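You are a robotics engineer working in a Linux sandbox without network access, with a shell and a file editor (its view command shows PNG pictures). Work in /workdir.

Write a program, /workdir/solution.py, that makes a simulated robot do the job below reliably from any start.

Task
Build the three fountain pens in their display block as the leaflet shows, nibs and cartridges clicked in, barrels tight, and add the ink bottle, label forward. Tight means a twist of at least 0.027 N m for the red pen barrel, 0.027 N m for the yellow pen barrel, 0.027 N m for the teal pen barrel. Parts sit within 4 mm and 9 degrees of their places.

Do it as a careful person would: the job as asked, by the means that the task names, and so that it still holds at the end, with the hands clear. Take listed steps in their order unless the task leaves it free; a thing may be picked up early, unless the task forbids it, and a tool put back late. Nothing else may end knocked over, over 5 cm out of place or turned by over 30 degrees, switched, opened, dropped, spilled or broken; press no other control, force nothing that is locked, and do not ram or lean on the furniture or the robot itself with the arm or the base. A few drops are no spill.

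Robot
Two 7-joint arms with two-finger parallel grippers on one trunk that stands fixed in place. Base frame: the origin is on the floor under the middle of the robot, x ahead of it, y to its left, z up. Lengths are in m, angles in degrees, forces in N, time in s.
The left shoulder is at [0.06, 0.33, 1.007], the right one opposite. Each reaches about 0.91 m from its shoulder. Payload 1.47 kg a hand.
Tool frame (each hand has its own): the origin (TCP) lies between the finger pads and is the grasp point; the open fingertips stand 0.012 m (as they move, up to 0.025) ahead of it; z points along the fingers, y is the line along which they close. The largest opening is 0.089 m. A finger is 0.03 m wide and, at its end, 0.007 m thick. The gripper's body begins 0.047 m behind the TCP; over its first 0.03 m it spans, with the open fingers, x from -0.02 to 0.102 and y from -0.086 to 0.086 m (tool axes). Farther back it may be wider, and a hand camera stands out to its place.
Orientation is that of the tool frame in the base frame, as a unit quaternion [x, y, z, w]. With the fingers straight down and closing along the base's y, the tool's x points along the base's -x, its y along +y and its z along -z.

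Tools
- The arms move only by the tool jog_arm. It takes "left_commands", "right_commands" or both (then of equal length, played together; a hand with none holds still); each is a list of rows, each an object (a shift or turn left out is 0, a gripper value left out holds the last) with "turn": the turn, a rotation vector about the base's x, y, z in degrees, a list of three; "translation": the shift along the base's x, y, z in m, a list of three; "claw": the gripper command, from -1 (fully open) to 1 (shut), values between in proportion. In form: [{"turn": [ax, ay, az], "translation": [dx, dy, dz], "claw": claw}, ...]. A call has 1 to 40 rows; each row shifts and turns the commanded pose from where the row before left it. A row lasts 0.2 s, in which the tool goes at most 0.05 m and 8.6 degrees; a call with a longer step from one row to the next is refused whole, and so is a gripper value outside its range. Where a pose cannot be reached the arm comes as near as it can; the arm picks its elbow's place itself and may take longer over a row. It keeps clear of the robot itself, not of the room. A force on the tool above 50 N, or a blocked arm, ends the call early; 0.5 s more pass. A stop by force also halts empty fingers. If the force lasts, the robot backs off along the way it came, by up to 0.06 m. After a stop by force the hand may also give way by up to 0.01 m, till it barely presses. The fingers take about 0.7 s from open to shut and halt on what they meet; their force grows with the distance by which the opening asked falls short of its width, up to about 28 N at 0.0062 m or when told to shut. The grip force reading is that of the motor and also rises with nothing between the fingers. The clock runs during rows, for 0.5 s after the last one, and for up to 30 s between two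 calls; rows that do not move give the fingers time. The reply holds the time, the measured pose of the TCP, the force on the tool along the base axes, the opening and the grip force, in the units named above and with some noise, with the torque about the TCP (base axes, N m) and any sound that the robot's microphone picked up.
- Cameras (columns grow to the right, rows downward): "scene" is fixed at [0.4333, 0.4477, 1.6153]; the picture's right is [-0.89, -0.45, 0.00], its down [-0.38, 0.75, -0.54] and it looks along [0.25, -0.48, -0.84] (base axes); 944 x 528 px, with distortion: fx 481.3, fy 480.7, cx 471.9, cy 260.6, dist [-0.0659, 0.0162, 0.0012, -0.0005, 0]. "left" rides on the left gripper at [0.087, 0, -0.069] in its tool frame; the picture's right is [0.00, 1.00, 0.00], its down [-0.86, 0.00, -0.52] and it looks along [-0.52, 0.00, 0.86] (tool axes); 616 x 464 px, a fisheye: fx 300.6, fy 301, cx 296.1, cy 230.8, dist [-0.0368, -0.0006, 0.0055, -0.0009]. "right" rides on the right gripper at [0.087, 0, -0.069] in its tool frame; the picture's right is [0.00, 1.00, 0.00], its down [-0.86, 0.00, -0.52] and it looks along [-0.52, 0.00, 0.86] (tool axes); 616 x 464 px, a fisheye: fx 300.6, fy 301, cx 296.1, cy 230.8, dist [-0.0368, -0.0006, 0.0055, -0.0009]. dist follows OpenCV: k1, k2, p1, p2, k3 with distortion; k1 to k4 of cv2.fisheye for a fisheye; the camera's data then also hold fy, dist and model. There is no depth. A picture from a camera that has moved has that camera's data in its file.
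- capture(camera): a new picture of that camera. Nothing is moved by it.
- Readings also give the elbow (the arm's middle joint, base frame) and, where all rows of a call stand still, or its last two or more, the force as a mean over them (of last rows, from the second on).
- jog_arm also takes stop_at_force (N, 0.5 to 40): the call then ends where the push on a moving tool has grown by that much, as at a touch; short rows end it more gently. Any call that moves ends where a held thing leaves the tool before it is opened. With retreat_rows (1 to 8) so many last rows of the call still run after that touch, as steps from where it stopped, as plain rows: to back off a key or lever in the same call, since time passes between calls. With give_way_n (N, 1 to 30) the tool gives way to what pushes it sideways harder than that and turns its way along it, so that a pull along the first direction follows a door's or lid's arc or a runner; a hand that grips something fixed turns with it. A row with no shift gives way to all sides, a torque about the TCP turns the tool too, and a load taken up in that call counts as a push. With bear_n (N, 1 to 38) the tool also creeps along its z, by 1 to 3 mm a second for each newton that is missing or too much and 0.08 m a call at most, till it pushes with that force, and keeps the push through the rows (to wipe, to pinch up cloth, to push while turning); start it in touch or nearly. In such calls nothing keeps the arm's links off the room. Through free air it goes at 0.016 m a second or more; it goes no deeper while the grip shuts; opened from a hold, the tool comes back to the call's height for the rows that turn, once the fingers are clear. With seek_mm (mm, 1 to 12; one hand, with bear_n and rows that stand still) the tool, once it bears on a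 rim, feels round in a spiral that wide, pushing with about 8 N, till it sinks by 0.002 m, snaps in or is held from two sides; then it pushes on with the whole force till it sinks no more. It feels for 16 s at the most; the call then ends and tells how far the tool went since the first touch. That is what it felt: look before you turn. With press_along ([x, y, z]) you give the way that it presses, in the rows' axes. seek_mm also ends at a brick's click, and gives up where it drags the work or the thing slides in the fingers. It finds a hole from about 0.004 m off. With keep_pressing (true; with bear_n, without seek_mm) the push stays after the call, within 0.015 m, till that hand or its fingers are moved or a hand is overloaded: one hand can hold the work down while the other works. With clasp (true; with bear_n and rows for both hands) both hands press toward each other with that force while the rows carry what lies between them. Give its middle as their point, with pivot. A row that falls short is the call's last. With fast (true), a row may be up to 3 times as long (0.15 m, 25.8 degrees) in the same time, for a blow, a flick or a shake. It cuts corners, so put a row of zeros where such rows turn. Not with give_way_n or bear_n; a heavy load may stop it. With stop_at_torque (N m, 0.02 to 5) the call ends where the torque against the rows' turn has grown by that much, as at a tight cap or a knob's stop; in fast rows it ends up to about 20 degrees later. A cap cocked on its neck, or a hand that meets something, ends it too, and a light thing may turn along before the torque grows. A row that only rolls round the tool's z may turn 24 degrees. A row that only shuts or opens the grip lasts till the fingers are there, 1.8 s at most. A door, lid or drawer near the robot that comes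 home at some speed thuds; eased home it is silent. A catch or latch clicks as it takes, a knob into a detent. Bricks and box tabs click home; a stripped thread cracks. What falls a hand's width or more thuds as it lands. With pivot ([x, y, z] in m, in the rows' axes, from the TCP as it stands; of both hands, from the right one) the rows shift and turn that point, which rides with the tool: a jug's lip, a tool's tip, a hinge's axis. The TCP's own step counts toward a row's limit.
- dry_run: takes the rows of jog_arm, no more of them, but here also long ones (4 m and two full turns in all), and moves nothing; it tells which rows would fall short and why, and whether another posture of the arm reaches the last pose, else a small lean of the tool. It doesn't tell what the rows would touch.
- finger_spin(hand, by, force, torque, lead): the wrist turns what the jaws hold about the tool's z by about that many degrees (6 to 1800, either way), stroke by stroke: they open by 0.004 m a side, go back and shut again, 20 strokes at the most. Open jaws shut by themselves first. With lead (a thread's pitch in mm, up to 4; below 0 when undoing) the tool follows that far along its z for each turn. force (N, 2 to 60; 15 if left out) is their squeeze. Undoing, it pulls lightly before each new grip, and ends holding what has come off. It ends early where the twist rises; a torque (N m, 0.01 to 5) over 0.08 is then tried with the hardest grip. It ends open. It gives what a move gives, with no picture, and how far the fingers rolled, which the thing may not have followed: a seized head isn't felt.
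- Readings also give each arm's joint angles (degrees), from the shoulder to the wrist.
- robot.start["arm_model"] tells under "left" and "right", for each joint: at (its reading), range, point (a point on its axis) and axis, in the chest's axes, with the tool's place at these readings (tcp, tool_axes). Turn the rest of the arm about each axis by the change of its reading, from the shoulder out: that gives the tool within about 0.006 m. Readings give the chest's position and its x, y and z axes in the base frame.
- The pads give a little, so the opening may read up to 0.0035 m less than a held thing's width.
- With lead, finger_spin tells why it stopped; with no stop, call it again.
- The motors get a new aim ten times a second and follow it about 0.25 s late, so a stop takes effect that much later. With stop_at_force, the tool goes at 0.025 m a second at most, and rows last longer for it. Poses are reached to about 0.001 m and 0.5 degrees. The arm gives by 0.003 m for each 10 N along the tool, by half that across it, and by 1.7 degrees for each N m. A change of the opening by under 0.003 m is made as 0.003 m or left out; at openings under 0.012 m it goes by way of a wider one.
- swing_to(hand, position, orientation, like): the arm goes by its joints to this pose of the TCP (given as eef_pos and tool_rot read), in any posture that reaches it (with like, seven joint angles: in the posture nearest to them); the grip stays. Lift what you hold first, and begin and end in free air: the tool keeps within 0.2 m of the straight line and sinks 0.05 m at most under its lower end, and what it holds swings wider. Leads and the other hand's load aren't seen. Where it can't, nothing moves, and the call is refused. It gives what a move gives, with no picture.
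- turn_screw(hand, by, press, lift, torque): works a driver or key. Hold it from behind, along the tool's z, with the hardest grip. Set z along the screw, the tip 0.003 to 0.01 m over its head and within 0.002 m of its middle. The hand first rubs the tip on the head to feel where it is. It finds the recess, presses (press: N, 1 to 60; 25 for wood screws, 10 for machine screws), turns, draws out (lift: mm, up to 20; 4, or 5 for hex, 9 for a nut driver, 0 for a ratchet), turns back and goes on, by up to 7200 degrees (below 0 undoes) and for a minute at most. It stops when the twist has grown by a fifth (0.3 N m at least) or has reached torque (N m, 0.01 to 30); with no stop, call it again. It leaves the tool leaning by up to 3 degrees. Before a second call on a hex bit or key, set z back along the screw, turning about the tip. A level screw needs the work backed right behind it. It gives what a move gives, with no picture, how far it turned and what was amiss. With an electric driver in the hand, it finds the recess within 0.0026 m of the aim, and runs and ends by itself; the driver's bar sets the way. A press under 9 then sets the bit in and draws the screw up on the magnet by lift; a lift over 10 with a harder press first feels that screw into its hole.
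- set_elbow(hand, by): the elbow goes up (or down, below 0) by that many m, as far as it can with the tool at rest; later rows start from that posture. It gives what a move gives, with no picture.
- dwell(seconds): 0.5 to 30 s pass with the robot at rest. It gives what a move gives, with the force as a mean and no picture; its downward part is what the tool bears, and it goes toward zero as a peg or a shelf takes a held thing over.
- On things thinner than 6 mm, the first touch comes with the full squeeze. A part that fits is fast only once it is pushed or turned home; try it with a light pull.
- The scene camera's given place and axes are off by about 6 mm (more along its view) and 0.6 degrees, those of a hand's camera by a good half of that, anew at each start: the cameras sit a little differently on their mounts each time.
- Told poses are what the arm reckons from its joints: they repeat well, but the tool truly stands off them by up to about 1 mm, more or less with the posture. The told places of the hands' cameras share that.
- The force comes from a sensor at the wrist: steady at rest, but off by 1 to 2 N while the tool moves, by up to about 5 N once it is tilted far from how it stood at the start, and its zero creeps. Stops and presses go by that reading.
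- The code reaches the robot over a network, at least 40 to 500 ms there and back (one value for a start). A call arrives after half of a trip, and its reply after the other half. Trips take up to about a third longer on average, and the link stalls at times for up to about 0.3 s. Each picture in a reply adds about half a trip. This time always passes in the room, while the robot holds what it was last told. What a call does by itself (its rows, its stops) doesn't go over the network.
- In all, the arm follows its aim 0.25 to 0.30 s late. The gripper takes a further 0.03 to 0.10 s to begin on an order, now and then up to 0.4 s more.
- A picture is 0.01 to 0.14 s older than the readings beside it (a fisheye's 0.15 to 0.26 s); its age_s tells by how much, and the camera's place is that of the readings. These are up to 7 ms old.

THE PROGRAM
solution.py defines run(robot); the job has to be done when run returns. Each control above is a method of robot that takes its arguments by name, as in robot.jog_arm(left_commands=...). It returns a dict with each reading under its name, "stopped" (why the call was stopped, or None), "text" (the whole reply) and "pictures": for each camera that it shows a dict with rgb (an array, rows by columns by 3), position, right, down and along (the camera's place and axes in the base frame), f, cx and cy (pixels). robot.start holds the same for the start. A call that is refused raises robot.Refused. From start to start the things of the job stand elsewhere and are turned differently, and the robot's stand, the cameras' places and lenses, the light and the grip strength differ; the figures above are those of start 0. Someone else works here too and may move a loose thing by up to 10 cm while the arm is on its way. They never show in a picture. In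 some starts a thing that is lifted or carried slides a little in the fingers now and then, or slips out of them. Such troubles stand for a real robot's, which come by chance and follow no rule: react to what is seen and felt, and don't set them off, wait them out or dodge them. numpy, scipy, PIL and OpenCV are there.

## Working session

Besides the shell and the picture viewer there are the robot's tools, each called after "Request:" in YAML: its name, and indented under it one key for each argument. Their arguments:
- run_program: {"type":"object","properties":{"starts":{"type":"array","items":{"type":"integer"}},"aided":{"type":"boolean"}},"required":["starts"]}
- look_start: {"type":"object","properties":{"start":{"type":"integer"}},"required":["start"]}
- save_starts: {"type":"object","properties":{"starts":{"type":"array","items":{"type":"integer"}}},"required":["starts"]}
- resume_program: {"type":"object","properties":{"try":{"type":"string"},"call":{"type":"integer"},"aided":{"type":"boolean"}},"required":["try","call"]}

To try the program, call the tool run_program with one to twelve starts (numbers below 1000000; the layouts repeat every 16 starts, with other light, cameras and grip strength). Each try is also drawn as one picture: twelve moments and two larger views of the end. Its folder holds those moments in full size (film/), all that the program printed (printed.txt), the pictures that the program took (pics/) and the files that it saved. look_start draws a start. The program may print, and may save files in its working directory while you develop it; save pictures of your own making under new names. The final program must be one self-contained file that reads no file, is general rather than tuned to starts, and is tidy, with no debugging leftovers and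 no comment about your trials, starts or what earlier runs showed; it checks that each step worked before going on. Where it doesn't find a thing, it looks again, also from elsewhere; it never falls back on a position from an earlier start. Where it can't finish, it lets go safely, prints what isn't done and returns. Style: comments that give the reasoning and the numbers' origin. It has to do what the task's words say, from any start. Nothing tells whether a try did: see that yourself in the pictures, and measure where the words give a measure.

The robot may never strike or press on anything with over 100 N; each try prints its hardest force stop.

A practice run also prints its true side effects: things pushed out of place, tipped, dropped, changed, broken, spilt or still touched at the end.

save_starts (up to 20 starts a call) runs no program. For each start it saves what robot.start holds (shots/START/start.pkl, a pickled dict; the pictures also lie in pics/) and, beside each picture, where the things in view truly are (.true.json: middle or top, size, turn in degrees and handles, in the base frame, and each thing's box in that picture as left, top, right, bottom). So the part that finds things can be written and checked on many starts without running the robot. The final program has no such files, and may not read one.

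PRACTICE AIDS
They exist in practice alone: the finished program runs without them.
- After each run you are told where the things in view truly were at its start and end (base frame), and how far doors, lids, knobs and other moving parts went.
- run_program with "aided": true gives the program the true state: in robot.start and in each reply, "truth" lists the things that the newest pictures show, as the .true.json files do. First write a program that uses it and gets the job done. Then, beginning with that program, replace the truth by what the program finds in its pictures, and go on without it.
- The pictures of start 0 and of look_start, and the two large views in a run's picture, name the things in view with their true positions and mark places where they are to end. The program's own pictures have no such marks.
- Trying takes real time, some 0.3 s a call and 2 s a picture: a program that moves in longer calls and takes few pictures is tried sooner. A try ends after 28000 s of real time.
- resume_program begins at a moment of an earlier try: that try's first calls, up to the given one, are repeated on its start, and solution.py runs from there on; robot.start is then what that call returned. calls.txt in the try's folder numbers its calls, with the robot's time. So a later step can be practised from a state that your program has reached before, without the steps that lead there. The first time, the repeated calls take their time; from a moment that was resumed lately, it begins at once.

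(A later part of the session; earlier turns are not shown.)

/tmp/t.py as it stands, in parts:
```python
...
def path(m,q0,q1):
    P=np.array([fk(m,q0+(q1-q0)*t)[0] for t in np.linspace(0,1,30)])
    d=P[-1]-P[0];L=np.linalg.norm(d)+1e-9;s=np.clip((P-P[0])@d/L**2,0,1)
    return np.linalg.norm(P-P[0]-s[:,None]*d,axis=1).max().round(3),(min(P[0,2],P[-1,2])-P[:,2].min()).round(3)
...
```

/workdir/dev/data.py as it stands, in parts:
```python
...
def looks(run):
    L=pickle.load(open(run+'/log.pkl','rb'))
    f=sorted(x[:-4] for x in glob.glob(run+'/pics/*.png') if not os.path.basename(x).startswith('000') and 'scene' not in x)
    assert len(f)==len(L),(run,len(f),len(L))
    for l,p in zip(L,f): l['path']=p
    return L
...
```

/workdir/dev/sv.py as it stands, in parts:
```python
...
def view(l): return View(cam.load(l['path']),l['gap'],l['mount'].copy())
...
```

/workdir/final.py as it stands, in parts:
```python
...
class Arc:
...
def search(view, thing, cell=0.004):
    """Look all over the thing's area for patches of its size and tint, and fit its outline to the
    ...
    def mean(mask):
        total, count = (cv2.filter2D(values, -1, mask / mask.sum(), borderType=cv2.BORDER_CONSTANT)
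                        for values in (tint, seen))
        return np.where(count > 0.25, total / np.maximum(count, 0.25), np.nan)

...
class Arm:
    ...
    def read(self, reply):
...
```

```bash
cd /workdir; sed -n 1,320p src/d_job.py
```

```text
# ---------------------------------------------------------------- the job

Part = namedtuple("Part", [
    "name", "rack",
    "row", "deck", "foot",  # how far back in the rack it stands, the rack's height there, its foot's
    "length",
    "bands",  # from its foot up: to what length it has what radius and paint (None: the pen's colour)
    "mouth",  # 1 if it is open at its top, -1 if at its foot
    "coloured",  # from what height to what height in the rack, and at what radius, it shows that colour
    "pinch", "width",  # how far from its foot it is taken, and its width there
    "end",  # how far from its foot it is taken when it lies, to be stood up
    "fitting",  # in the pen, its foot's heights on the rim, just inside and on the seat; the play there
    "entry", "built",  # the top of what it goes into or over, and its own top once it is home
    "clear"])  # a height above all that stands on the table by then
CAP = Part("cap", SteppedRack, row=0.03, deck=0.76, foot=0.744, length=0.062,
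           bands=((0.001, 0.0055, None), (0.003, 0.0072, None), (0.055, 0.0082, None),
                  (0.062, 0.0084, "gold")), mouth=1,
           coloured=(0.775, 0.8, 0.008), pinch=0.046, width=0.0165, end=0.063,
           fitting=(0.772, 0.769, 0.752, 0.0008), entry=0.772, built=0.812, clear=0.83)
NIB = Part("nib", SteppedRack, row=-0.033, deck=0.79, foot=0.764, length=0.043,
           bands=((0.013, 0.003, "black"), (0.025, 0.0055, "black"), (0.0315, 0.008, None),
                  (0.043, 0.0054, "gold")), mouth=1,
           coloured=(0.792, 0.796, 0.007), pinch=0.033, width=0.0108, end=0.038,
           fitting=(0.812, 0.796, 0.788, 0.001), entry=0.812, built=0.829, clear=0.845)
CARTRIDGE = Part("cartridge", FlatRack, row=-0.03, deck=0.76, foot=0.745, length=0.048,
                 bands=((0.004, 0.0026, None), (0.037, 0.0036, None), (0.042, 0.0036, "white"),
                        (0.048, 0.0036, None)), mouth=0,
                 coloured=(0.765, 0.785, 0.0036), pinch=0.028, width=0.0072, end=0.044,
                 fitting=(0.829, 0.8268, 0.8245, 0.001), entry=0.829, built=0.86, clear=0.875)
BARREL = Part("barrel", FlatRack, row=0.03, deck=0.76, foot=0.745, length=0.08,
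              bands=((0.066, 0.008, None), (0.072, 0.007, None), (0.076, 0.0057, None),
                     (0.08, 0.0035, "gold")), mouth=-1,
              coloured=(0.765, 0.82, 0.008), pinch=0.048, width=0.016, end=0.058,
              fitting=(0.829, 0.826, 0.822, 0.0005), entry=0.86, built=0.898, clear=CLEAR)
PARTS = (CAP, NIB, CARTRIDGE, BARREL)
# Places (x, y toward the arm's own side, lean) from which a hand at its home's height sees,
# between them, all of the table that it can reach.
LOOKOUTS = [(0.555, 0.3, 20), (0.58, 0.12, 25), (0.58, 0.15, 10), (0.6, 0.15, 40),
            (0.6, 0.42, 25), (0.58, 0, 10)]
POCKET = (Block.pocket, 0, Block.top)


def socket_of(colour):
    return Block.sockets[colour], 0, Block.top


class Workplace:
    """The two arms, and what they know of the things on the table."""

    def __init__(self, robot):
        self.left, self.right = Arm(robot, "left"), Arm(robot, "right")
        self.arm = self.left  # the one at work; the other one waits at home
        self.owners = {SteppedRack: self.left, FlatRack: self.right}
        self.poses = {}  # where each thing was last seen
        self.slots = {}  # (part, colour): its spot on the rack
        self.added = set()  # those of them that are in the block
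        self.lost = {}  # those that a failed step has left somewhere, and about where
        self.failed_grips = []

    def take_arm(self, arm):
        """Each step begins with both arms at home."""
        self.arm.go_home()
        self.arm = arm
        return arm

    def nearer_arm(self, point):
        return self.left if point[1] > 0 else self.right

    def locate(self, view, thing):
        """Update the thing's pose from this view; tells whether it shows there."""
        results = search(view, thing)
        if thing is Bottle:  # the block's pocket is as dark and has the same outline
            pocket = placed(self.poses[Block], POCKET)
            results = [result for result in results if np.linalg.norm((result[0] - pocket)[:2]) > 0.02]
        elif thing in self.poses:
            results.append(fit([view], thing, self.poses[thing], (0.006, 0.003, 0.0015)))
        pose, support = max(results, key=lambda result: result[1], default=(None, 0))
        if support >= thing.least_support:
            if thing is Bottle and thing in self.poses:  # square: keep to the same face
                pose[2] += 90 * round((self.poses[thing][2] - pose[2]) / 90)
            self.poses[thing] = pose
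        return support >= thing.least_support

    def find(self, arm, thing):
        self.take_arm(arm)
        for x, y, lean in LOOKOUTS:
            arm.over(np.array([x, y * arm.side, arm.home[2]]), stance(0, lean), exact=False)
            if self.locate(arm.look(), thing):
                return
        raise Unfinished(f"the {thing.name} is not to be seen")

    def sight(self, arm, thing, spot, angle, lean, height, clear):
        """Look at a spot on a thing from close by, at this angle to its facing, until the thing
        is where the look before had it: someone may move it. Returns the last view."""
        for _ in range(6):
            before = placed(self.poses[thing], spot)
            arm.stand_off(before, self.poses[thing][2] + angle, lean, height, clear)
            view = arm.look()
            if not self.locate(view, thing):
                self.find(arm, thing)
            elif np.linalg.norm(placed(self.poses[thing], spot) - before) < 0.004:
                return view
        raise Unfinished(f"two looks at the {thing.name} do not agree")

    def survey(self, rack):
        """Find a rack and the block, calibrate the arm's camera, and tell the parts' colours."""
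        arm = self.owners[rack]
        self.find(arm, rack)
        self.find(arm, Block)
        # The camera sits some millimetres off its told place. Only its true place makes views of
        # the block from different sides, heights and leans agree.
        angle, views = arm.bearing(self.poses[Block]) - self.poses[Block][2], []
        for right, aside, lean, height in ((0, 0, 25, 0.93), (-0.05, -35, 35, 0.86), (0, 0, 45, 0.86),
                                           (0.05, 35, 35, 0.86)):
            spot = placed(self.poses[Block], (right, 0, Block.top))
            arm.stand_off(spot, self.poses[Block][2] + angle + aside, lean, height, 0.86)
            views.append(arm.look())
        self.poses[Block], support = fit(views, Block, self.poses[Block], calibrate=True)
        if support < 0.45:
            arm.mount[:] = 0
            raise Unfinished("the views of the block do not agree")
        self.read_colours(arm, rack)

    def read_colours(self, arm, rack):
        """Note which colour stands in which slot, looking at the rack's front row and over it."""
        for angle in (0, -20, 20):
            view = self.sight(arm, rack, (0, -0.03, rack.middle), angle, 40, 0.86, 0.86)
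            slots = {}
            for part in (part for part in PARTS if part.rack is rack):
                spots = [(right, part.row, part.deck) for right in rack.slots]
                colours = name_colours(view, placed(self.poses[rack], spots), *part.coloured)
                slots.update({(part, colour): spot for colour, spot in zip(colours or (), spots)})
            if len(slots) == 6:
                self.slots.update(slots)
                return
        raise Unfinished("the parts' colours cannot be told apart")

    def stand_in(self, arm, part, thing, hole, angle, lean, ahead=0.0):
        """Stand the held part in a hole of a rack or the block; tells whether its foot went in.
        ahead is how far in front of the corner it hangs."""
        deck = hole[2]
        with suppress(Unfinished):
            self.sight(arm, thing, hole, angle, min(lean, 40), 0.835 + arm.hold, part.clear)  # over the racks
        azimuth = self.poses[thing][2] + angle
        aim = placed(self.poses[thing], hole) - ahead * heading(azimuth)
        arm.over(at(aim, deck + 0.008 + arm.hold), stance(azimuth, lean), part.clear)
        # A cap gets 0.0085 m in before its clip lands; inside is half of that.
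        if peck(arm, aim, deck, deck - 0.0045, deck - min(0.015, arm.hold - 0.002), play=0.001, tries=40):
            return True
        arm.feel(deck - 0.002)  # then it is at least let go standing
        return False


class Grip:
    """A way to pinch a part that has got away: from this azimuth and lean, so far from its foot."""

    def __init__(self, part, foot, axis, azimuth, lean, place):
        self.azimuth, self.lean, self.lies = azimuth, lean, abs(axis[2]) < 0.7
        self.width = 2 * max(radius for _, radius, _ in part.bands)
        # The fingers turn a part that lies askew their way as they close, but need room for it.
        self.skew = abs(axis @ heading(azimuth + 90))
        self.gap = self.width + 0.011 + 0.045 * self.skew
        # Beside a part that lies, the pads' lowest corner goes down to the ground. When the hand
        # leans back, that is their other corner.
        other_corner = stance(azimuth, lean).apply([0.03 * (lean < 0), 0, 0])
        offset = (0.001 - self.width / 2) * self.lies * UP - other_corner
        self.point = foot + place * axis + offset
        # The leans at which the part would be upright and level, and which way its top then points.
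        rise = np.degrees(np.arctan2(axis[2], axis @ heading(azimuth)))
        self.upright, self.level = lean + 90 - rise, (lean - rise + 75) % 180 - 75
        self.turn = rise + self.level - lean
        # Where its foot hangs when it is upright.
        along, _, across = stance(azimuth, rise).inv().apply(offset)
        self.hold, self.ahead = place + along, -across
        # Under 30 degrees the gripper is on the part's top, over 70 the wrist is on the table.
        self.stands_up = 29 < self.upright < 70 and self.hold > 0.01 and self.skew < 0.25

    def is_like(self, other):
        return np.linalg.norm(self.point - other.point) < 0.01 and abs(self.azimuth - other.azimuth) < 25

    def take(self, arm):
        arm.release(self.gap)
        arm.over(self.point + 0.035 * UP, stance(self.azimuth, self.lean))
        if arm.feel(self.point[2] - 0.005 * self.lies):
            if arm.foot > self.point[2] + 0.004:
                raise Unfinished("the fingers met something on the way down")
            arm.move(arm.rows(arm.aim + (0.001 + retreat(self.gap) - retreat(self.width)) * UP))
        arm.play(claw(0))
        if not 0.004 < arm.gap < self.width + 0.007:
            raise Unfinished("it was not between the fingers")
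        arm.hold = np.clip(self.hold, 0.001, 0.06)


class EndToEnd(Grip):
    """A grip on both ends of a part that lies along a wall, where only the pads' edges get to it:
    their front edges if the wall is behind it, else their corners."""
    lies, stands_up, hold = True, False, 0

    def __init__(self, part, foot, axis, azimuth, lean, wall_behind):
        self.azimuth, self.lean, self.level = azimuth, lean, lean
        self.width, self.gap = part.length, min(part.length + 0.014, OPENING)
        self.skew = 3 * np.hypot(axis @ heading(azimuth), axis[2])  # its ends soon miss the pads
        self.turn = np.copysign(90, axis @ heading(azimuth + 90))
        radius = part.width / 2
        short = min(0.025, radius / np.tan(np.radians(lean))) if wall_behind else radius / 2
        self.point = (foot + part.length / 2 * axis + (0.001 - radius) * UP - short * heading(azimuth)
                      + stance(azimuth, lean).apply(retreat(self.width) * UP))


class Recovery:
    """Brings a part that has got away back into its slot. A cap goes straight to its socket instead:
    it has to be turned to the notch, and only the block is heavy enough for that.

    A part that lies can be stood up only from a grip that leans back over its top, and that is in
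    reach only near the robot. So it is mostly laid down there first, the right way round."""

    def __init__(self, work, part, colour):
        self.work, self.part, self.colour = work, part, colour
        self.slot, self.socket = work.slots[part, colour], socket_of(colour)
        self.owner = work.owners[part.rack]  # the arm that stands it up
        if part is CAP:
            self.owner = work.nearer_arm(placed(work.poses[Block], self.socket))

    def run(self):
        """Tells whether the part is in its pen; else it is in its slot."""
        work, part = self.work, self.part
        for thing in (SteppedRack, FlatRack, Block, Bottle):  # the fingers have to keep clear of them all
            work.find(work.owners.get(thing, work.right), thing)
        for _ in range(8):
            middle, axis = self.find()
            if self.is_in_pen(middle, axis) or self.is_in_slot(middle, axis):
                return self.is_in_pen(middle, axis)
            work.take_arm(work.arm)
            arm, grip = self.choose_grip(middle - part.length / 2 * axis, axis)
            try:
                grip.take(work.take_arm(arm))
            except Unfinished:
                work.failed_grips.append(grip)
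                raise
            with arm.carrying():
                arm.move(arm.rows(arm.aim + 0.03 * UP, step=0.012))
                arm.go_home()
                if arm.gap < 0.004:
                    raise Unfinished("it slipped from the fingers")
                if grip.stands_up:
                    self.stand_up(arm, grip)
                else:
                    self.lay_down(arm, grip)
            work.lost[part, self.colour] = arm.point
        raise Unfinished("it does not stay where it is put")

    def stands(self, middle, axis, thing, hole, highest):
        """Whether the part, lying so, is upright in this hole with its top no higher than that."""
        top = middle + self.part.length / 2 * axis
        aside = np.linalg.norm((top - placed(self.work.poses[thing], hole))[:2])
        return axis[2] > 0.95 and aside < 0.007 and top[2] < highest

    def is_in_pen(self, middle, axis):
        # A cap has to be down; the others rest up to 0.005 m higher till they are fastened.
        highest = self.part.built + (0.005 if self.part is CAP else 0.009)
        return self.stands(middle, axis, Block, self.socket, highest)

    def is_in_slot(self, middle, axis):
        return self.stands(middle, axis, self.part.rack, self.slot, self.part.foot + self.part.length + 0.004)

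    def relief(self):
        """The table with all else that stands on it."""
        work, part = self.work, self.part
        relief, block = Relief(work.poses), work.poses[Block]
        relief.add(placed(block, (Block.pocket, 0, Block.floor)), 0.022, hole=True)
        for (other, colour), slot in work.slots.items():  # each pen's parts come in their order
            stands = placed(work.poses[other.rack], slot)
            if (other, colour) in work.added:
                relief.add(at(placed(block, socket_of(colour)), other.built), 0.01)
            elif (other, colour) == (part, self.colour) or other is CAP:
                relief.add(at(placed(block, socket_of(colour)), other.built - other.length), 0.006, hole=True)
            if (other, colour) in work.added or (other, colour) in work.lost:
                relief.add(at(stands, other.foot), 0.006, hole=True)
            else:
                relief.add(at(stands, other.foot + other.length), 0.01)
        return relief

    def look_round(self, target):
        """The likeness, the middle and the axis of what is most like the part in four views of a spot."""
        work, part = self.work, self.part
        arm, views = work.nearer_arm(target), []
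        spot = np.clip(at(target, 0.76), (0.58, -0.42, 0), (0.88, 0.42, 1))  # for the arm's sake
        for aside, lean in ((-45, 45), (0, 45), (45, 45), (0, 20)):
            work.take_arm(arm)  # straight from one view to the next the wrist would turn over
            arm.stand_off(spot, arm.bearing(spot) + aside, lean, part.clear + 0.01, 0)
            views.append(arm.look())
        for thing in (Block, SteppedRack if arm is work.left else FlatRack):
            work.locate(views[1], thing)
        homes = [at(placed(work.poses[thing], hole), top - part.length / 2) for thing, hole, top in (
            (Block, self.socket, part.built + 0.003), (part.rack, self.slot, part.foot + part.length))]
        return find_stray(views, self.relief(), part, self.colour, homes)

    def find(self):
        """The part's middle and axis. It is looked for where it was lost, then over the rest of the table.
        In plain view it has a likeness of 0.65 or more. Dark holes have up to 0.6, other things 0.4."""
        key, sightings = (self.part, self.colour), []
        for target in [self.work.lost[key], *product((0.62, 0.8), (0, 0.3, -0.3))]:
            score, middle, axis = self.look_round(target)
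            sightings.append((score, middle, axis))
            if score > 0.35 and np.linalg.norm(middle[:2] - target[:2]) > 0.05:
                sightings.append(self.look_round(middle))  # it mostly shows best in the views' middle
            score, middle, axis = max(sightings, key=lambda sighting: sighting[0])
            if score > (0.55 if self.is_in_pen(middle, axis) or self.is_in_slot(middle, axis) else 0.65):
                break
        if score < 0.4:
            raise Unfinished("it is not to be seen")
        self.work.lost[key] = middle
        return middle, axis

    def choose_grip(self, foot, axis):
        """The best arm and grip: one that stands the part up, else one that can lay it down elsewhere.
        Costs from 1000 on rank the kinds of grip; within a kind, square and easy ones come first."""
        part, relief, ways = self.part, self.relief(), []
        for arm, aside, lean in product(self.work.owners.values(), range(-120, 121, 5), range(-25, 61, 5)):
            pose = part, foot, axis, arm.bearing(foot) + aside, lean
```

```bash
cd /workdir; sed -n 320,610p src/d_job.py; cat dev/instrument.py; cat dev/data.py
```

```text
            pose = part, foot, axis, arm.bearing(foot) + aside, lean
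            # Leaning back, the hand takes the part near its top, to leave its foot free.
            grips = [(0, Grip(*pose, part.end if lean < 0 else part.pinch))]
            if grips[0][1].skew < 0.6:
                grips += [(1100, Grip(*pose, place)) for place in (0.008, part.length - 0.008)]
            elif lean > 0:
                grips = [(1150, EndToEnd(*pose, wall_behind)) for wall_behind in (True, False)]
            for cost, grip in grips:
                grip.stands_up &= arm is self.owner and not cost
                if grip.skew < 0.6 and (grip.lies or lean >= 30):
                    if not grip.stands_up:
                        cost = max(cost, 1000) + 10 * max(0, abs(grip.level - 15) - 45)
                    cost += 400 * sum(map(grip.is_like, self.work.failed_grips))
                    cost += 60 * (arm is not self.owner)
                    ways.append((cost + 250 * grip.skew + abs(aside) / 2 + abs(lean - 35), arm, grip))
        for narrower, (_, arm, grip) in product((0, 0.005), sorted(ways, key=lambda way: way[0])):
            if arm.fits(relief, grip.point, grip.azimuth, grip.lean, grip.gap - narrower, grip.width):
                grip.gap -= narrower
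                return arm, grip
        raise Unfinished("there is no room for the fingers where it lies")

    def stand_up(self, arm, grip):
        work, relief = self.work, self.relief()
        thing, hole = (Block, self.socket) if self.part is CAP else (self.part.rack, self.slot)
        point = placed(work.poses[thing], hole) + (grip.hold - 0.012) * UP

        def is_free(azimuth):
            return arm.fits(relief, point - grip.ahead * heading(azimuth), azimuth, grip.upright, arm.gap)

        azimuths = arm.bearing(point) + np.array(sorted(range(-60, 61, 15), key=abs))
        azimuth = next(filter(is_free, azimuths), azimuths[0])
        # Let go on its clip, a cap tips. So it is turned till it goes down, be it at a wrong angle.
        turns = [turned for way in (-1, 1) if self.part is CAP
                 for turned in takewhile(is_free, azimuth + way * np.arange(4, 53, 4))]
        angle = azimuth - work.poses[thing][2]
        inside = work.stand_in(arm, self.part, thing, hole, angle, grip.upright, grip.ahead)
        if inside and turns and arm.foot > Block.floor + 0.008:
            sink_cap(arm, placed(work.poses[Block], hole), turns, grip.upright)
        arm.release(arm.gap + 0.006)

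    def lay_down(self, arm, grip):
        """Lay the held part on a free spot, if may be turned so that it can be stood up from there."""
        part, owner, relief = self.part, self.owner, self.relief()
        lean = np.clip(grip.level, -30, 60)  # a part that is not level then topples
        spots = sorted(product(np.arange(0.57, 0.7, 0.02), np.arange(-0.5, 0.51, 0.025)),
                       key=lambda spot: np.hypot(spot[0] - 0.59, spot[1] - 0.3 * owner.side))
        room = np.mgrid[-0.025:0.026:0.01, -0.06:0.041:0.01, TABLE:1].reshape(3, -1).T
        for ready, spot, turn in product((True, False), spots, (-90, 90, -60, 60, -110, 110, -30, 30)):
            direction = owner.bearing(spot) + turn  # from its foot to its top
            aside = (direction - grip.turn - arm.bearing(spot) + 180) % 360 - 180
            around = placed((*spot, direction), room)
            if abs(aside) > 120 or relief.above(around).min() < 0 or around[:, 0].min() < 0.53:
                continue
            foot = at(spot, TABLE + part.width / 2) - part.pinch * heading(direction)
            then = Grip(part, foot, heading(direction), direction, -25, part.end)
            then.point += 0.015 * heading(owner.bearing(spot))  # to spare, since it may roll a little
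            point = at(spot, TABLE + 0.002 + 0.03 * max(0, -np.sin(np.radians(lean))))
            azimuth = arm.bearing(spot) + aside
            if (arm.reaches(point, azimuth, lean)
                    and (not ready or owner.fits(relief, then.point, direction, -25, 0.045))
                    and arm.fits(relief, point, azimuth, lean, max(0.04, arm.gap + 0.008))):
                tilt = part.length * abs(np.sin(np.radians(grip.level - lean)))
                arm.over(point + (0.025 + tilt) * UP, stance(azimuth, lean))
                arm.feel(point[2] - 0.005 - retreat(arm.gap) - arm.hold, force=2)
                arm.release(min(arm.gap + 0.008, OPENING))
                return
        raise Unfinished("there is no free spot to lay it down")


class Job(Workplace):
    """The steps of the leaflet."""

    def attempt(self, what, step, *arguments):
        """Try a step up to eight times, each from a new look; tells whether it was done."""
        for _ in range(8):
            try:
                step(*arguments)
                return True
            except (Unfinished, self.arm.robot.Refused) as trouble:
                print(f"{what}: {trouble}")
                self.arm.aim_here()
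                self.arm.release(np.clip(self.arm.gap + 0.008, 0.03, OPENING))
                self.arm.go_home()
        return False

    def plan_grip(self, arm, part, slot, socket):
        """The least lean within reach, and the hand's angles to the rack's and the block's facing.
        From 30 degrees on the gripper passes over the part that it holds. Caps and nibs stand in the
        rack turned as they go into the block, so for them both angles are the same."""
        rack, block = self.poses[part.rack], self.poses[Block]
        source = at(placed(rack, slot), part.foot + part.pinch)
        target = at(placed(block, socket), part.entry + part.pinch)
        for lean in range(30, 61):
            for aside in sorted(range(-24, 25, 3), key=abs):
                place = arm.bearing(target) + aside - block[2]
                pick = place if part.rack is SteppedRack else arm.bearing(source) - rack[2]
                ends = (target + 0.008 * UP, target - 0.032 * UP)  # of the way in
                if (arm.reaches(source, rack[2] + pick, lean)
                        and all(arm.reaches(end, block[2] + place, lean) for end in ends)):
                    return pick, place, lean
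        raise Unfinished("out of reach")

    def add_part(self, part, colour):
        """Bring a part into its pen and fasten it. After any trouble, first see what has become of it."""
        try:
            if (part, colour) not in self.lost or not Recovery(self, part, colour).run():
                self.fetch(part, colour)
            {CAP: self.seat, BARREL: self.tighten}.get(part, self.click_in)(part, colour)
        except Unfinished:
            if self.arm.hold or (part, colour) not in self.lost:
                self.lost[part, colour] = self.arm.point
            raise
        self.added.add((part, colour))

    def fetch(self, part, colour):
        """Bring a part from its slot to where it rests in its pen, and keep hold of it."""
        arm, slot = self.take_arm(self.owners[part.rack]), self.slots[part, colour]
        pick, place, lean = self.plan_grip(arm, part, slot, socket_of(colour))
        arm.release(0.03)  # narrow enough to pass between neighbours 0.06 m apart
        self.sight(arm, part.rack, slot, pick, lean, 0.85, part.clear)
        pose = self.poses[part.rack]
        foot = at(placed(pose, slot), part.foot)
        take(arm, foot, stance(pose[2] + pick, lean), part.pinch, part.length, part.width)
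        try:
            arm.move(arm.rows(arm.aim + 0.03 * UP, step=0.012))
            self.insert(arm, part, colour, place, lean)
        except Unfinished:
            if arm.gap > 0.004:  # its slot also stands it upright again
                arm.aim_here()
                self.stand_in(arm, part, part.rack, slot, pick, lean)
                arm.release(arm.gap + 0.006)
            raise

    def insert(self, arm, part, colour, angle, lean):
        hover = part.entry + 0.008 + arm.hold
        view = self.sight(arm, Block, socket_of(colour), angle, lean, max(hover, 0.85), part.clear)
        if abs(arm.gap - part.width) > 0.003:
            raise Unfinished("it slipped from the fingers")
        azimuth, aim = self.poses[Block][2] + angle, placed(self.poses[Block], socket_of(colour))
        if part is BARREL:
            aim = aim - self.barrel_offset(arm, view, colour, azimuth)
        arm.over(at(aim, hover), stance(azimuth, lean))
        if peck(arm, aim, *part.fitting, tries=25 if part is BARREL else 80):
            return
        if part is not BARREL or arm.foot > CARTRIDGE.built:
            raise Unfinished("it does not go in")
        # A touch on the rim can catch the barrel's thread, and then the pen hangs from it. So it is
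        # left there: let go, the pen drops back, and the twist will tell whether the barrel is on.
        arm.move(arm.rows(at(aim, arm.aim[2])))
        arm.feel(part.fitting[2])

    @staticmethod
    def barrel_offset(arm, view, colour, azimuth):
        """Where the held barrel's foot is from the corner; it has only 0.5 mm of play on the nib."""
        rim = Arc(arm.foot, 0.008, PEN_TINTS[colour], range(15, 166, 10))
        whole = View(view.lens, arm.gap, arm.mount, masked=False)
        foot, support = fit([whole], rim, at(arm.point, azimuth), (0.004, 0.002, 0.0015))
        # With much lean the barrel's top hides its foot from the camera.
        return at(foot - arm.point, 0) if support > 0.5 else np.zeros(3)

    def face_pen(self, colour, height, clear):
        """Look at a pen's socket with the nearer arm, which can swing the wider strokes about it. Returns
        that arm, the pen's axis at this height, and the strokes' azimuth, half width and lean."""
        axis = at(placed(self.poses[Block], socket_of(colour)), height)
        arm = self.take_arm(self.nearer_arm(axis))
        azimuth = arm.bearing(axis)
        lean, half = next(((lean, half) for lean in (45, 52, 60) for half in range(48, 23, -4)
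                           if arm.reaches(axis, azimuth + half, lean)), (60, 20))
        arm.release(0.028)
        self.sight(arm, Block, socket_of(colour), azimuth - self.poses[Block][2], 35, clear + 0.005, clear)
        return arm, at(placed(self.poses[Block], socket_of(colour)), height), azimuth, half, lean

    def seat(self, part, colour):
        """See to it that a cap's clip is in the socket's notch. Straight from its slot it is turned right.
        Turned otherwise it rests on its clip, 0.0135 m higher, but it also goes down at 45 and at 135
        degrees to either side. From there it is turned on to the next angle at which it does."""
        socket, recovery = socket_of(colour), Recovery(self, part, colour)
        fetched = self.arm.hold > 0
        self.arm.release(0.023)  # one that has caught in the socket's mouth then slides down by itself
        if fetched and not recovery.is_in_pen(*recovery.look_round(self.arm.point)[1:]):
            raise Unfinished("it does not go all the way down")
        if (part, colour) not in self.lost:
            return
        for _ in range(6):
            # Seen from 0.08 m farther off, the clip stands out from the cap.
            arm = self.take_arm(self.nearer_arm(placed(self.poses[Block], socket)))
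            view = self.sight(arm, Block, np.add(socket, (0, -0.08, 0)), 0, 45, 0.85, 0.85)
            if shows_clip(view, placed(self.poses[Block], socket), colour):
                return
            arm, foot, azimuth, *_ = self.face_pen(colour, Block.floor, 0.84)
            take(arm, foot, stance(azimuth + 44, 58), 0.05, part.length, part.width)  # above the clip
            arm.move(arm.rows(arm.aim + 0.0135 * UP, step=0.006), exact=False)
            if not sink_cap(arm, foot, azimuth + 44 - np.r_[38:55:4, 82:99:4], 58):
                break
            arm.release(0.023)
        raise Unfinished("its clip does not go into the notch")

    def click_in(self, part, colour):
        """Click a nib or cartridge home; one that is no longer held rests 0.004 m above that."""
        if not self.arm.hold:
            arm, foot, azimuth, _, lean = self.face_pen(colour, part.built + 0.004 - part.length, part.clear)
            take(arm, foot, stance(azimuth, lean), part.pinch, part.length, part.width)
        if not click(self.arm):
            raise Unfinished("it does not click")
        self.arm.release(0.03)

    def tighten(self, part, colour):
        """Screw a barrel down, held 0.037 m under its top."""
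        self.arm.release(0.023)
        arm, axis, azimuth, half, lean = self.face_pen(colour, 0.866, part.clear)
        arm.over(at(axis, part.clear), stance(azimuth, lean))
        if arm.feel(axis[2], force=4):
            raise Unfinished("the fingers met something on the way down")
        tight = screw_down(arm, axis, azimuth, half, lean)
        arm.move(arm.rows(at(axis, arm.aim[2]), stance(azimuth, lean)))
        if not tight:
            raise Unfinished("it does not get tight")

    def face_label(self, arm):
        """Turn the bottle's pose to the labelled face, of those that the hand can reach."""
        bearing, found = arm.bearing(self.poses[Bottle]), self.poses[Bottle][2]
        for facing in sorted(found + np.array([-90, 0, 90]), key=lambda a: abs(a - bearing))[:2]:
            self.poses[Bottle][2] = facing
            view = self.sight(arm, Bottle, (0, 0, Bottle.middle), 0, 35, 0.86, CLEAR)
            if shows_label(view, self.poses[Bottle], TABLE):
                return
        raise Unfinished("its label is on no side that the hand can reach")

    def add_bottle(self):
        arm, lean = self.take_arm(self.right), 35
        arm.release(0.06)
        try:
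            self.find(arm, Bottle)
        except Unfinished:
            return self.inspect()  # it may have slipped into its pocket
        self.face_label(arm)
        # Pinched 8 mm short of its middle, which keeps the gripper's links short of the teal pen.
        pose, short = self.poses[Bottle], 0.008
        take(arm, placed(pose, (0, -short, TABLE)), stance(pose[2], lean), 0.026, 0.064, 0.0347)
        with arm.carrying():
            # Glass is carried only just above the block. But so near the body the wrist may have
            # wound up and not get there; at home it unwinds.
            low, block = Block.top + 0.013, self.poses[Block]
            way = [(placed(block, (Block.pocket, back, z + arm.hold)), stance(block[2], lean))
                   for back, z in ((-0.08, low), (0, low), (0, Block.floor))]
            if not arm.could_follow((at(arm.aim, low + arm.hold), None), *way):
                arm.go_home()
            self.sight(arm, Block, POCKET, 0, lean, low + arm.hold, low)
            if arm.gap < 0.03:
                raise Unfinished("it slipped from the fingers")
            aim = placed(self.poses[Block], (Block.pocket, -short, Block.top + 0.006 + arm.hold))
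            arm.over(aim, stance(self.poses[Block][2], lean))
            if not peck(arm, aim, Block.top, 0.758, Block.floor, play=0.0008):
                raise Unfinished("it does not go into its pocket")
        arm.release(0.043)  # no wider: the teal pen stands 0.055 m from the bottle's middle
        arm.move(arm.rows(at(arm.aim, 0.82), step=0.02))

    def inspect(self):
        """A last look: the pens stand in the leaflet's order, and the bottle's label is in front."""
        view = self.sight(self.right, Block, (0, 0, Block.top), 0, 50, 0.92, CLEAR)
        pose = self.poses[Block]
        feet = placed(pose, [socket_of(colour) for colour in Block.sockets])
        if name_colours(view, feet, 0.83, 0.89, 0.008) != tuple(Block.sockets):
            raise Unfinished("the three barrels do not show in their places")
        if not shows_label(view, at(placed(pose, POCKET), pose[2]), Block.floor):
            raise Unfinished("the bottle's label does not show in its place")


def run(robot):
    job, undone = Job(robot), []
    for arm in (job.left, job.right):
        arm.swing_home()
    surveyed = {rack: job.attempt(rack.name, job.survey, rack) for rack in (SteppedRack, FlatRack)}
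    pens = list(Block.sockets)  # those that are right so far; nothing is built on a failed step
    for part in PARTS:
        # Each arm begins at the far socket, so that it never works across a part that it has set.
        for colour in list(Block.sockets)[::-1 if part.rack is SteppedRack else 1]:
            what = f"{colour} {part.name}"
            if not (colour in pens and surveyed[part.rack] and job.attempt(what, job.add_part, part, colour)):
                pens = [pen for pen in pens if pen != colour]
                undone.append(what)
    if not (Block in job.poses and job.attempt(Bottle.name, job.add_bottle)):
        undone.append(Bottle.name)
    if not undone and not job.attempt("last look", job.inspect):
        undone.append("the last look did not confirm the work")
    job.arm.go_home()
    print("Not done: " + ", ".join(undone) if undone else "Done.")


# ================= development logging only
import pickle, sys, traceback
np.set_printoptions(precision=4,suppress=True,linewidth=200)
SHOW=14;LOG=[];TR={};NOTES=[];STEP=['']
def note(*a): s=' '.join(map(str,a));NOTES.append(s);print('NOTE',s)
def _learn(r):
    for x in r.get('truth',[]):
        n=x['name'] if x['name']!='pen parts rack' else 'rackL' if x['size'][2]>0.04 else 'rackR'
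        TR[n]=x
class Spy:
    def __init__(s,rb): s.rb=rb;s.start=rb.start;s.Refused=rb.Refused;_learn(rb.start)
    def __getattr__(s,n):
        def f(**k):
            try: r=getattr(s.rb,n)(**k)
            except s.rb.Refused as e: note('REFUSED',n,e);raise
            _learn(r);s.last=r
            return r
        return f
def _caller():
    return '/'.join(f.name for f in traceback.extract_stack()[:-2] if f.name not in('run','_run','_run_code','_run_module_as_main','_attempt','over','move','attempt','<module>','w','play','_play','<dictcomp>'))[-40:]
_p=Arm.play
def _play(s,rows,**k):
    r=_p(s,rows,**k);h=s.hand
    extra=[l[:200] for l in r['text'].split('\n') if not l.startswith(('left_','right_','clock','chest','left joints','right joints','stops so far')) and 'changed by as much' not in l]
    print(_caller(),h[0],r['clock'],'p',s.point,'foot %.4f'%s.foot,'e',((s.point-s.aim)*1000).round(1),'F',r[h+'_contact_force'],'M',r[h+'_ft_torque'],'g',s.gap,r[h+'_grasp_force'],'q',s.joints.round().astype(int),'STOP' if r['stopped'] else '',extra or '')
    return r
Arm.play=_play
_l=Arm.look
def _look(s):
    v=_l(s);LOG.append(dict(label=_caller(),step=STEP[0],hand=s.hand,p=s.point,R=s.rotation.as_quat(),gap=s.gap,hold=s.hold,mount=s.mount.copy(),truth=dict(TR)));return v
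Arm.look=_look
_loc=Workplace.locate
NAMES={Block:'pen display block',SteppedRack:'rackL',FlatRack:'rackR',Bottle:'square ink bottle'}
def _locate(s,view,thing):
    ok=_loc(s,view,thing);t=TR.get(NAMES[thing]);p=s.poses.get(thing)
    LOG[-1].update(thing=thing.__name__,pose=None if p is None else p.copy(),ok=ok)
    print('  LOC',len(LOG)-1,thing.__name__,ok,p,'err',((p-[*t['centre'][:2],t['yaw']+90])*[1000,1000,1]).round(1) if t and p is not None else '')
    return ok
Workplace.locate=_locate
def _wrap(name,show):
    f=globals()[name]
    def w(*a,**k):
        r=f(*a,**k);show(a,k,r);return r
    globals()[name]=w
_wrap('fit',lambda a,k,r:print('  FIT',getattr(a[1],'__name__','arc'),r[0],round(r[1],2),a[0][0].mount*1000) if k or isinstance(a[1],Arc) else None)
_wrap('search',lambda a,k,r:print('  SEARCH',a[1].__name__,[(p,round(s,2)) for p,s in r]))
_wrap('name_colours',lambda a,k,r:print('  COL',r))
_wrap('shows_label',lambda a,k,r:print('  LABEL',r))
TN={'cap':'pen cap','nib':'nib unit','cartridge':'ink cartridge','barrel':'pen barrel'}
FINDS=[];REC=[None]
_rr=Recovery.run;_lr=Recovery.look_round
def _lround(s,t): REC[0]=s;return _lr(s,t)
Recovery.look_round=_lround
def _rrun(s):
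    r=_rr(s);note('RECOVERED',s.colour,s.part.name,'in pen' if r else 'in slot');return r
Recovery.run=_rrun
def _shown(a,k,r):
    s=REC[0];sc,m,ax=r;t=TR.get(s.colour+' '+TN[s.part.name]);r=(m-ax*s.part.length/2,ax,sc)
    LOG[-1]['stray']=dict(part=s.part.name,colour=s.colour,poses={k.__name__:v.copy() for k,v in s.work.poses.items()},added=[(p.name,c) for p,c in s.work.added],slots={(p.name,c):v for (p,c),v in s.work.slots.items()},result=r)
    note('  saw',s.colour[0],s.part.name,'%.2f'%sc,m.round(3),'az %d tilt %d'%(np.degrees(np.arctan2(ax[1],ax[0])),np.degrees(np.arccos(ax[2]))),*(('err',((m-t['centre'])*1000).round(),'T',t['yaw'],t['tilt']) if t else ()))
_wrap('find_stray',_shown)
_wrap('shows_clip',lambda a,k,r:note('  clip',a[2],r,*(('T',round((TR[a[2]+' pen cap']['yaw']-TR['pen display block']['yaw']+180)%360-180),TR[a[2]+' pen cap']['centre'][2]) if TR else ())))
_wrap('sink_cap',lambda a,k,r:note('  sink',r,len(a[2]),'at',round(np.degrees(np.arctan2(*a[0].aim_rotation.apply([0,1,0])[1::-1]))-90-a[2][0])))
_cg=Recovery.choose_grip
def _choose(s,f,ax):
    arm,g=_cg(s,f,ax);note('  '+type(g).__name__,arm.hand[0],'aside %d lean %d skew %.2f'%(g.azimuth-arm.bearing(f),g.lean,g.skew),'up %d'%g.upright if g.stands_up else 'lev %d'%g.level);return arm,g
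Recovery.choose_grip=_choose
_at=Job.attempt
def _attempt(s,what,step,*a):
    STEP[0]=what+' '+step.__name__;print('=====',STEP[0]);ok=_at(s,what,step,*a)
    if not ok: note('FAILED',what)
    return ok
Job.attempt=_attempt
_ui=Unfinished.__init__
def _u(s,*a): note('UNFINISHED',STEP[0],*a);Exception.__init__(s,*a)
Unfinished.__init__=_u
_run=run
def run(robot):
    out=sys.stdout;sys.stdout=open('log.txt','w')
    try: _run(Spy(robot))
    except Exception: note('EXC',traceback.format_exc())
    sys.stdout.close();sys.stdout=out
    pickle.dump(LOG,open('log.pkl','wb'))
    print('\n'.join(n[:300] for n in NOTES[:SHOW]),open('log.txt').read().split('\n')[-2][:100])
import numpy as np, pickle, glob, os, sys
sys.path.insert(0,'/workdir/dev')
import cam
def looks(run):
    L=pickle.load(open(run+'/log.pkl','rb'))
    f=sorted(x[:-4] for x in glob.glob(run+'/pics/*.png') if not os.path.basename(x).startswith('000') and 'scene' not in x)
    assert len(f)==len(L),(run,len(f),len(L))
    for l,p in zip(L,f): l['path']=p
    return L
RUNS=sorted(glob.glob('/workdir/runs/022_*')+glob.glob('/workdir/runs/023_*'))
def find(run,label,k=0): return [l for l in looks(run) if l['label']==label][k]
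```

```bash
cd /workdir; cat > dev/t34.py <<'E'
exec(open('/workdir/dev/sv.py').read())
NAMES={'Block':'pen display block','SteppedRack':'rackL','FlatRack':'rackR','Bottle':'square ink bottle'}
M=[]
for r in sorted(glob.glob('/workdir/runs/0[345]*')):
    if not os.path.exists(r+'/log.pkl'): continue
    try: L=looks(r)
    except AssertionError as e: print('skip',r); continue
    if int(os.path.basename(r)[:3])<37: continue
    out=[]
    for h in('left','right'):
        ls=[l for l in L if l['hand']==h]
        if ls: out.append((ls[-1]['mount']*[1000,1000,1000,573,573,573]).round(1));M.append(out[-1])
    print(os.path.basename(r),len(L),bool(L[-1]['truth']),*out)
M=np.array(M);print(M.mean(0),M.std(0))
print(L[10]['truth']['rackL'],L[10]['truth']['rackR'],L[10]['truth']['pen display block'])
E
python3 dev/t34.py
```

```text
037_start49 47 True [ 0.9  0.9 -8.6 -0.2 -1.7 -0.5] [-1.7 -0.7 -3.7  0.8  1.8  0.4]
037_start55 46 True [ 1.2 -0.6 -4.4  1.3  0.3 -0.2] [ 0.7 -3.2 -3.  -1.2 -2.4  0.2]
037_start56 46 True [ 3.6  0.2  1.2  1.  -0.1 -0.6] [-2.9 -1.   0.3  1.1  0.8  0.5]
037_start64 46 True [-0.1 -0.9 -0.5 -1.8 -0.   0.1] [ 1.3  1.2  1.4  2.8 -1.2  0.1]
037_start65 52 True [ 0.7 -0.7  0.5  0.4 -0.2  0.1] [-0.5  0.2  1.2  1.4  0.1  0.2]
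037_start66 47 True [ 0.6  2.   2.9  1.3 -0.8  0.3] [  0.4   0.5 -12.6   0.4  -0.1  -0.3]
037_start67 40 True [ 1.3 -4.4 -1.6 -2.4 -0.9 -0.3] [-1.8 -1.5 -2.9 -0.1 -0.1  0.4]
037_start68 45 True [ 1.8  2.9 -9.7  0.2 -1.3 -0.3] [ 0.2  0.3 -1.2 -0.6  0.3 -0.2]
037_start69 41 True [ 0.2 -1.9 -5.5  0.6 -0.9 -0.5] [-1.6  0.5  1.5  1.2 -0.6  0.3]
037_start70 42 True [ 2.8  2.1 -2.7  0.7 -0.5 -0.8] [ 3.7 -0.8 -6.  -0.2 -2.2 -0.5]
038_start0 42 True [-3.1 -1.9 -1.2 -0.3 -0.8  1. ] [-1.2  0.8  1.1  1.8 -1.9  0.3]
039_start67 41 True [ 1.  -4.9 -1.4 -3.2 -0.1 -0.3]
039_start70 40 True [ 2.7  1.6 -2.9  0.8 -1.  -0.4]
040_start0 110 True [-2.4 -1.  -1.4  0.8 -0.5  0.8] [-0.9  1.2  0.9  1.5 -2.2  0.3]
040_start1 148 True [-3.2  0.6 -3.9 -0.8  1.5  0.6] [ 1.3  0.3 -3.3  1.5 -0.1 -0.4]
040_start2 112 True [-3.9 -3.4  0.7 -2.6  2.3  1. ] [ 1.1 -0.3 -1.3 -0.7 -0.8 -0.5]
040_start3 106 True [-2.2  0.3 -2.3 -1.4  1.5  0.6] [-1.9 -0.1  4.   1.3 -0.9  0.4]
041_start10 89 True [ 3.4  1.6  2.9  2.1 -1.8 -0.8] [ 2.3  4.1 -0.5  2.  -1.5 -0.7]
041_start11 89 True [ 0.7  3.3  4.7  3.4 -1.1 -0. ] [ 0.7  1.4 -1.9  1.5 -1.6  0. ]
041_start4 88 True [-1.3 -2.3 -7.3 -0.4  0.2  0.4] [-0.4 -0.3  4.4  1.7 -0.   0.3]
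041_start5 85 True [-2.  -2.5 -2.3 -0.5 -0.9  0.4] [-2.5  4.8 -0.6  2.8 -0.1  0.3]
041_start6 87 True [ 3.4  0.4 -1.2  1.2 -0.2 -0.7] [ 0.7  3.2 -4.6  2.5 -0.5 -0.1]
041_start7 88 True [-4.8  1.8  2.   1.9  2.   0.9] [-1.6  2.5 -1.2  1.8  1.1  0. ]
041_start8 88 True [-0.8  1.4  6.2  0.5  0.4  0.6] [-0.1 -1.3 -1.6 -1.4  0.4  0. ]
041_start9 87 True [ 0.6 -1.  -4.4 -0.2 -1.1 -0.1] [-1.1  1.1 -1.3  2.   0.8  0. ]
042_start71 161 True [ 0.2  1.7  3.2  3.6 -0.8  0.2] [-4.1 -1.8 -7.2  0.6  1.4  1.1]
042_start72 364 True [-2.6  2.1  0.   0.4  3.   1.2] [ 2.6 -0.4 -2.  -1.2  0.2 -0.9]
042_start73 196 True [ 1.1  0.3  1.5  0.7 -0.9 -0.4] [ 0.6 -1.3  3.2 -0.5 -1.7 -0.2]
042_start74 187 True [ 1.2  0.3 -0.8 -0.5 -0.8 -0.1] [ 1.6  2.5 -2.2  1.5 -1.7 -0.5]
043_start0 4 True [0. 0. 0. 0. 0. 0.]
044_start1 172 True [-2.5 -0.8 -3.6 -0.  -0.   0.3] [ 0.6  0.9 -2.8  0.1 -0.6 -0.4]
044_start12 130 True [ 0.1  1.6 -0.1  0.3  0.3  0.4] [ 0.3  0.4 -4.9  0.4  0.6 -0.3]
044_start5 108 True [-0.8 -1.9 -2.  -1.6  0.1  0.7] [-1.8  4.2 -0.6  4.2  0.6  0. ]
044_start6 248 True [ 2.9 -1.3 -2.   0.5 -1.3 -0.7] [ 0.3  3.3 -4.1  0.7 -1.8 -0.5]
045_start75 67 False [ 3.   1.4 -2.  -0.4 -1.6 -0.7] [ 0.6 -1.5 -3.1  0.  -0.4 -0.2]
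045_start76 64 False [ 1.1  2.9 -3.7  1.2 -1.3  0.1] [-1.4  0.2  3.9 -0.1  0.7  0.5]
045_start77 55 False [-0.2 -0.8  3.9  0.7  0.4  0.2] [ 0.4 -1.2  1.6 -0.2 -0.8 -0.1]
045_start78 63 False [ 2.  -2.6  4.  -2.1 -0.9 -0.5] [-0.2  0.6 -0.6 -1.1 -0.7 -0.4]
045_start79 63 False [ 0.   0.4  1.7 -0.1 -0.4  0.2] [ 0.9 -0.   0.4  0.8  0.4 -0.1]
045_start80 73 False [ 1.8 -0.   4.1 -1.3 -0.1 -0.5] [ 0.2  3.1  8.5  3.6  0.7 -0.4]
045_start81 100 False [ 0.9  1.9  1.3  0.7  0.2 -0.2] [-3.  -2.3 -2.6 -1.3  0.2  1.1]
045_start82 54 False [-1.1 -0.1 -0.1 -0.7  2.   0.5] [-0.1 -0.2 -2.9  0.7  0.2 -0.2]
045_start83 64 False [ 2.  -2.  -5.2 -0.7 -0.5 -0.3] [ 2.7  0.9  2.   0.6 -2.2 -0.5]
045_start84 87 False [ 4.7  2.3 -1.3  2.5 -0.9 -0.7] [-1.7 -2.8 -0.5 -1.7 -0.2  0.4]
046_start0 13 True [-0.6  0.6  0.5  1.  -1.4  0.1]
046_start1 13 True [ 0.4  1.  -3.2  2.  -0.4 -0.3]
046_start2 24 True [ 1.2 -0.2 -2.2  0.1 -0.4 -0.3]
046_start3 13 True [-0.6 -1.8  4.8  0.8 -0.8  0.2]
046_start4 27 True [-0.6 -0.8  4.5  0.6 -0.5  0.3]
046_start5 14 True [-3.   3.8  0.1  1.2  0.1 -0.1]
046_start6 15 True [ 0.9  2.1 -4.7  2.1 -0.6 -0.1]
046_start7 16 True [-1.1  3.8 -1.9  2.1  1.3 -0.3]
047_start10 99 True [ 4.1  1.7  3.8  1.1 -2.3 -0.8] [ 1.6  4.   0.   1.5 -2.  -0.7]
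047_start11 398 True [ 0.4  2.6  4.6  3.1 -1.   0.4] [ 0.6  2.  -1.5  0.8 -2.  -0.2]
047_start13 245 True [ 2.8 -0.4 -0.3  1.3 -2.6 -0.7] [ 2.4  3.1 -1.9  2.2  0.2 -0.9]
047_start2 189 True [-3.  -3.9  0.7 -2.4  1.2  0. ] [ 1.3  0.  -1.5 -0.1 -1.4 -0.4]
047_start3 342 True [-1.4 -0.2 -2.6 -1.1  2.   0.3] [ 0.1 -2.1  4.4  0.4  0.1  0. ]
047_start7 236 True [-4.   1.3  2.4  2.3  0.6  1.3] [-0.2  2.3 -0.9 -0.7  0.  -0.8]
047_start8 147 True [-0.6  1.3  5.4  1.4 -1.6  0.3] [-1.7 -3.3 -2.2 -0.3  0.4  0.5]
047_start9 167 True [ 1.  -0.6 -4.1 -0.4 -0.6 -0.2] [-1.   1.6 -1.3  0.6  0.5  0.6]
048_start13 5 True [0. 0. 0. 0. 0. 0.]
049_start2 60 True [-3.5 -3.4  1.  -1.9  1.2  0.9] [ 1.1 -0.3 -1.3  0.7 -0.8 -0.2]
049_start8 57 True [-1.   1.7  6.4  1.6  0.7  0.6] [-0.7 -1.5 -1.4 -1.1  0.4  0.2]
050_start10 164 True [ 3.9  2.3  3.8  1.  -2.3 -0.7] [ 1.9  4.1 -0.3  2.1 -1.8 -0.7]
050_start11 237 True [ 0.3  3.3  4.6  3.  -1.4  0.2] [ 0.4  1.8 -1.6  1.1 -2.1 -0.1]
050_start13 362 True [ 3.1  0.5 -1.3  2.1 -1.2 -1.1] [ 2.5  1.4 -2.   1.5 -0.2 -0.5]
050_start2 177 True [-3.6 -3.5  1.2 -2.1  1.1  0.9] [ 1.  -0.2 -1.1  0.1 -0.6 -0.3]
050_start3 156 True [-1.   0.6 -2.6 -0.2  1.1  0.4] [-0.6 -0.4  4.8  0.2 -0.5 -0.2]
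050_start7 159 True [-3.8  1.1  2.9  2.9  0.5  1. ] [-0.3  3.  -1.5  0.4  1.2 -0.5]
050_start8 101 True [-1.   2.   6.4  1.1  0.8  0.6] [-0.7 -1.8 -1.4 -0.9  0.5  0.2]
050_start9 91 True [ 0.7 -1.1 -3.8 -0.4 -0.8 -0.2] [-0.2  1.3 -1.3  1.7  0.8  0.1]
052_start85 41 True [  0.9  -0.2 -10.2  -1.3  -0.4  -0.1] [ 0.9 -2.2 -6.7 -0.  -1.1  0.1]
052_start86 65 True [ 1.7  3.8  5.1  4.5 -1.9 -0.3] [-2.   1.4  1.7  2.8  0.7  0.4]
[ 0.049  0.359 -0.61   0.56  -0.317 -0.005] [1.91  1.979 3.504 1.441 1.097 0.502]
{'name': 'pen parts rack', 'centre': [0.656, 0.246, 0.765], 'size': [0.18, 0.11, 0.05], 'yaw': -91.0, 'tilt': 0, 'foot_top_z': [0.74, 0.79]} {'name': 'pen parts rack', 'centre': [0.74, -0.28, 0.75], 'size': [0.18, 0.11, 0.02], 'yaw': -68.0, 'tilt': 0, 'foot_top_z': [0.74, 0.76]} {'name': 'pen display block', 'centre': [0.767, -0.022, 0.756], 'size': [0.25, 0.08, 0.032], 'yaw': -113.0, 'tilt': 0, 'foot_top_z': [0.74, 0.772]}
```

```bash
cd /workdir; cat > dev/t35.py <<'E'
# cache: for each logged look, prior pose, the search's starting poses, truth
exec(open('/workdir/dev/sv.py').read())
from multiprocessing import Pool
cv2.setNumThreads(1)
NAMES={'Block':'pen display block','SteppedRack':'rackL','FlatRack':'rackR','Bottle':'square ink bottle'}
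def starts(v,thing):
    global fit
    f=fit;fit=lambda vs,t,p:p
    try: return search(v,thing)
    finally: fit=f
def do(r):
    L=looks(r);prior={};out=[]
    for i,l in enumerate(L):
        if 'thing' not in l: continue
        th=l['thing'];t=l['truth'].get(NAMES[th])
        if t and ('sight' in l['label'] or l['label'].endswith('find')):
            out.append(dict(run=os.path.basename(r),i=i,label=l['label'],thing=th,path=l['path'],gap=l['gap'],mount=l['mount'],prior=prior.get(th),logged=l['pose'],ok=l['ok'],true=np.array([*t['centre'][:2],t['yaw']+90]),starts=starts(view(l),globals()[th]),block=prior.get('Block')))
        if l['ok']: prior[th]=l['pose']
    return out
R=[r for p in('037','040','041','042','044','046','047','049','050','052') for r in sorted(glob.glob('/workdir/runs/%s_*'%p))]
with Pool(2) as p: C=sum(p.map(do,R,1),[])
pickle.dump(C,open('/workdir/dev/sights.pkl','wb'));print(len(C))
E
time OMP_NUM_THREADS=1 python3 dev/t35.py
```

```text
3209<string>:251: RuntimeWarning: All-NaN slice encountered
<string>:251: RuntimeWarning: All-NaN slice encountered

real	4m55.648s
user	8m59.217s
sys	0m26.908s
```

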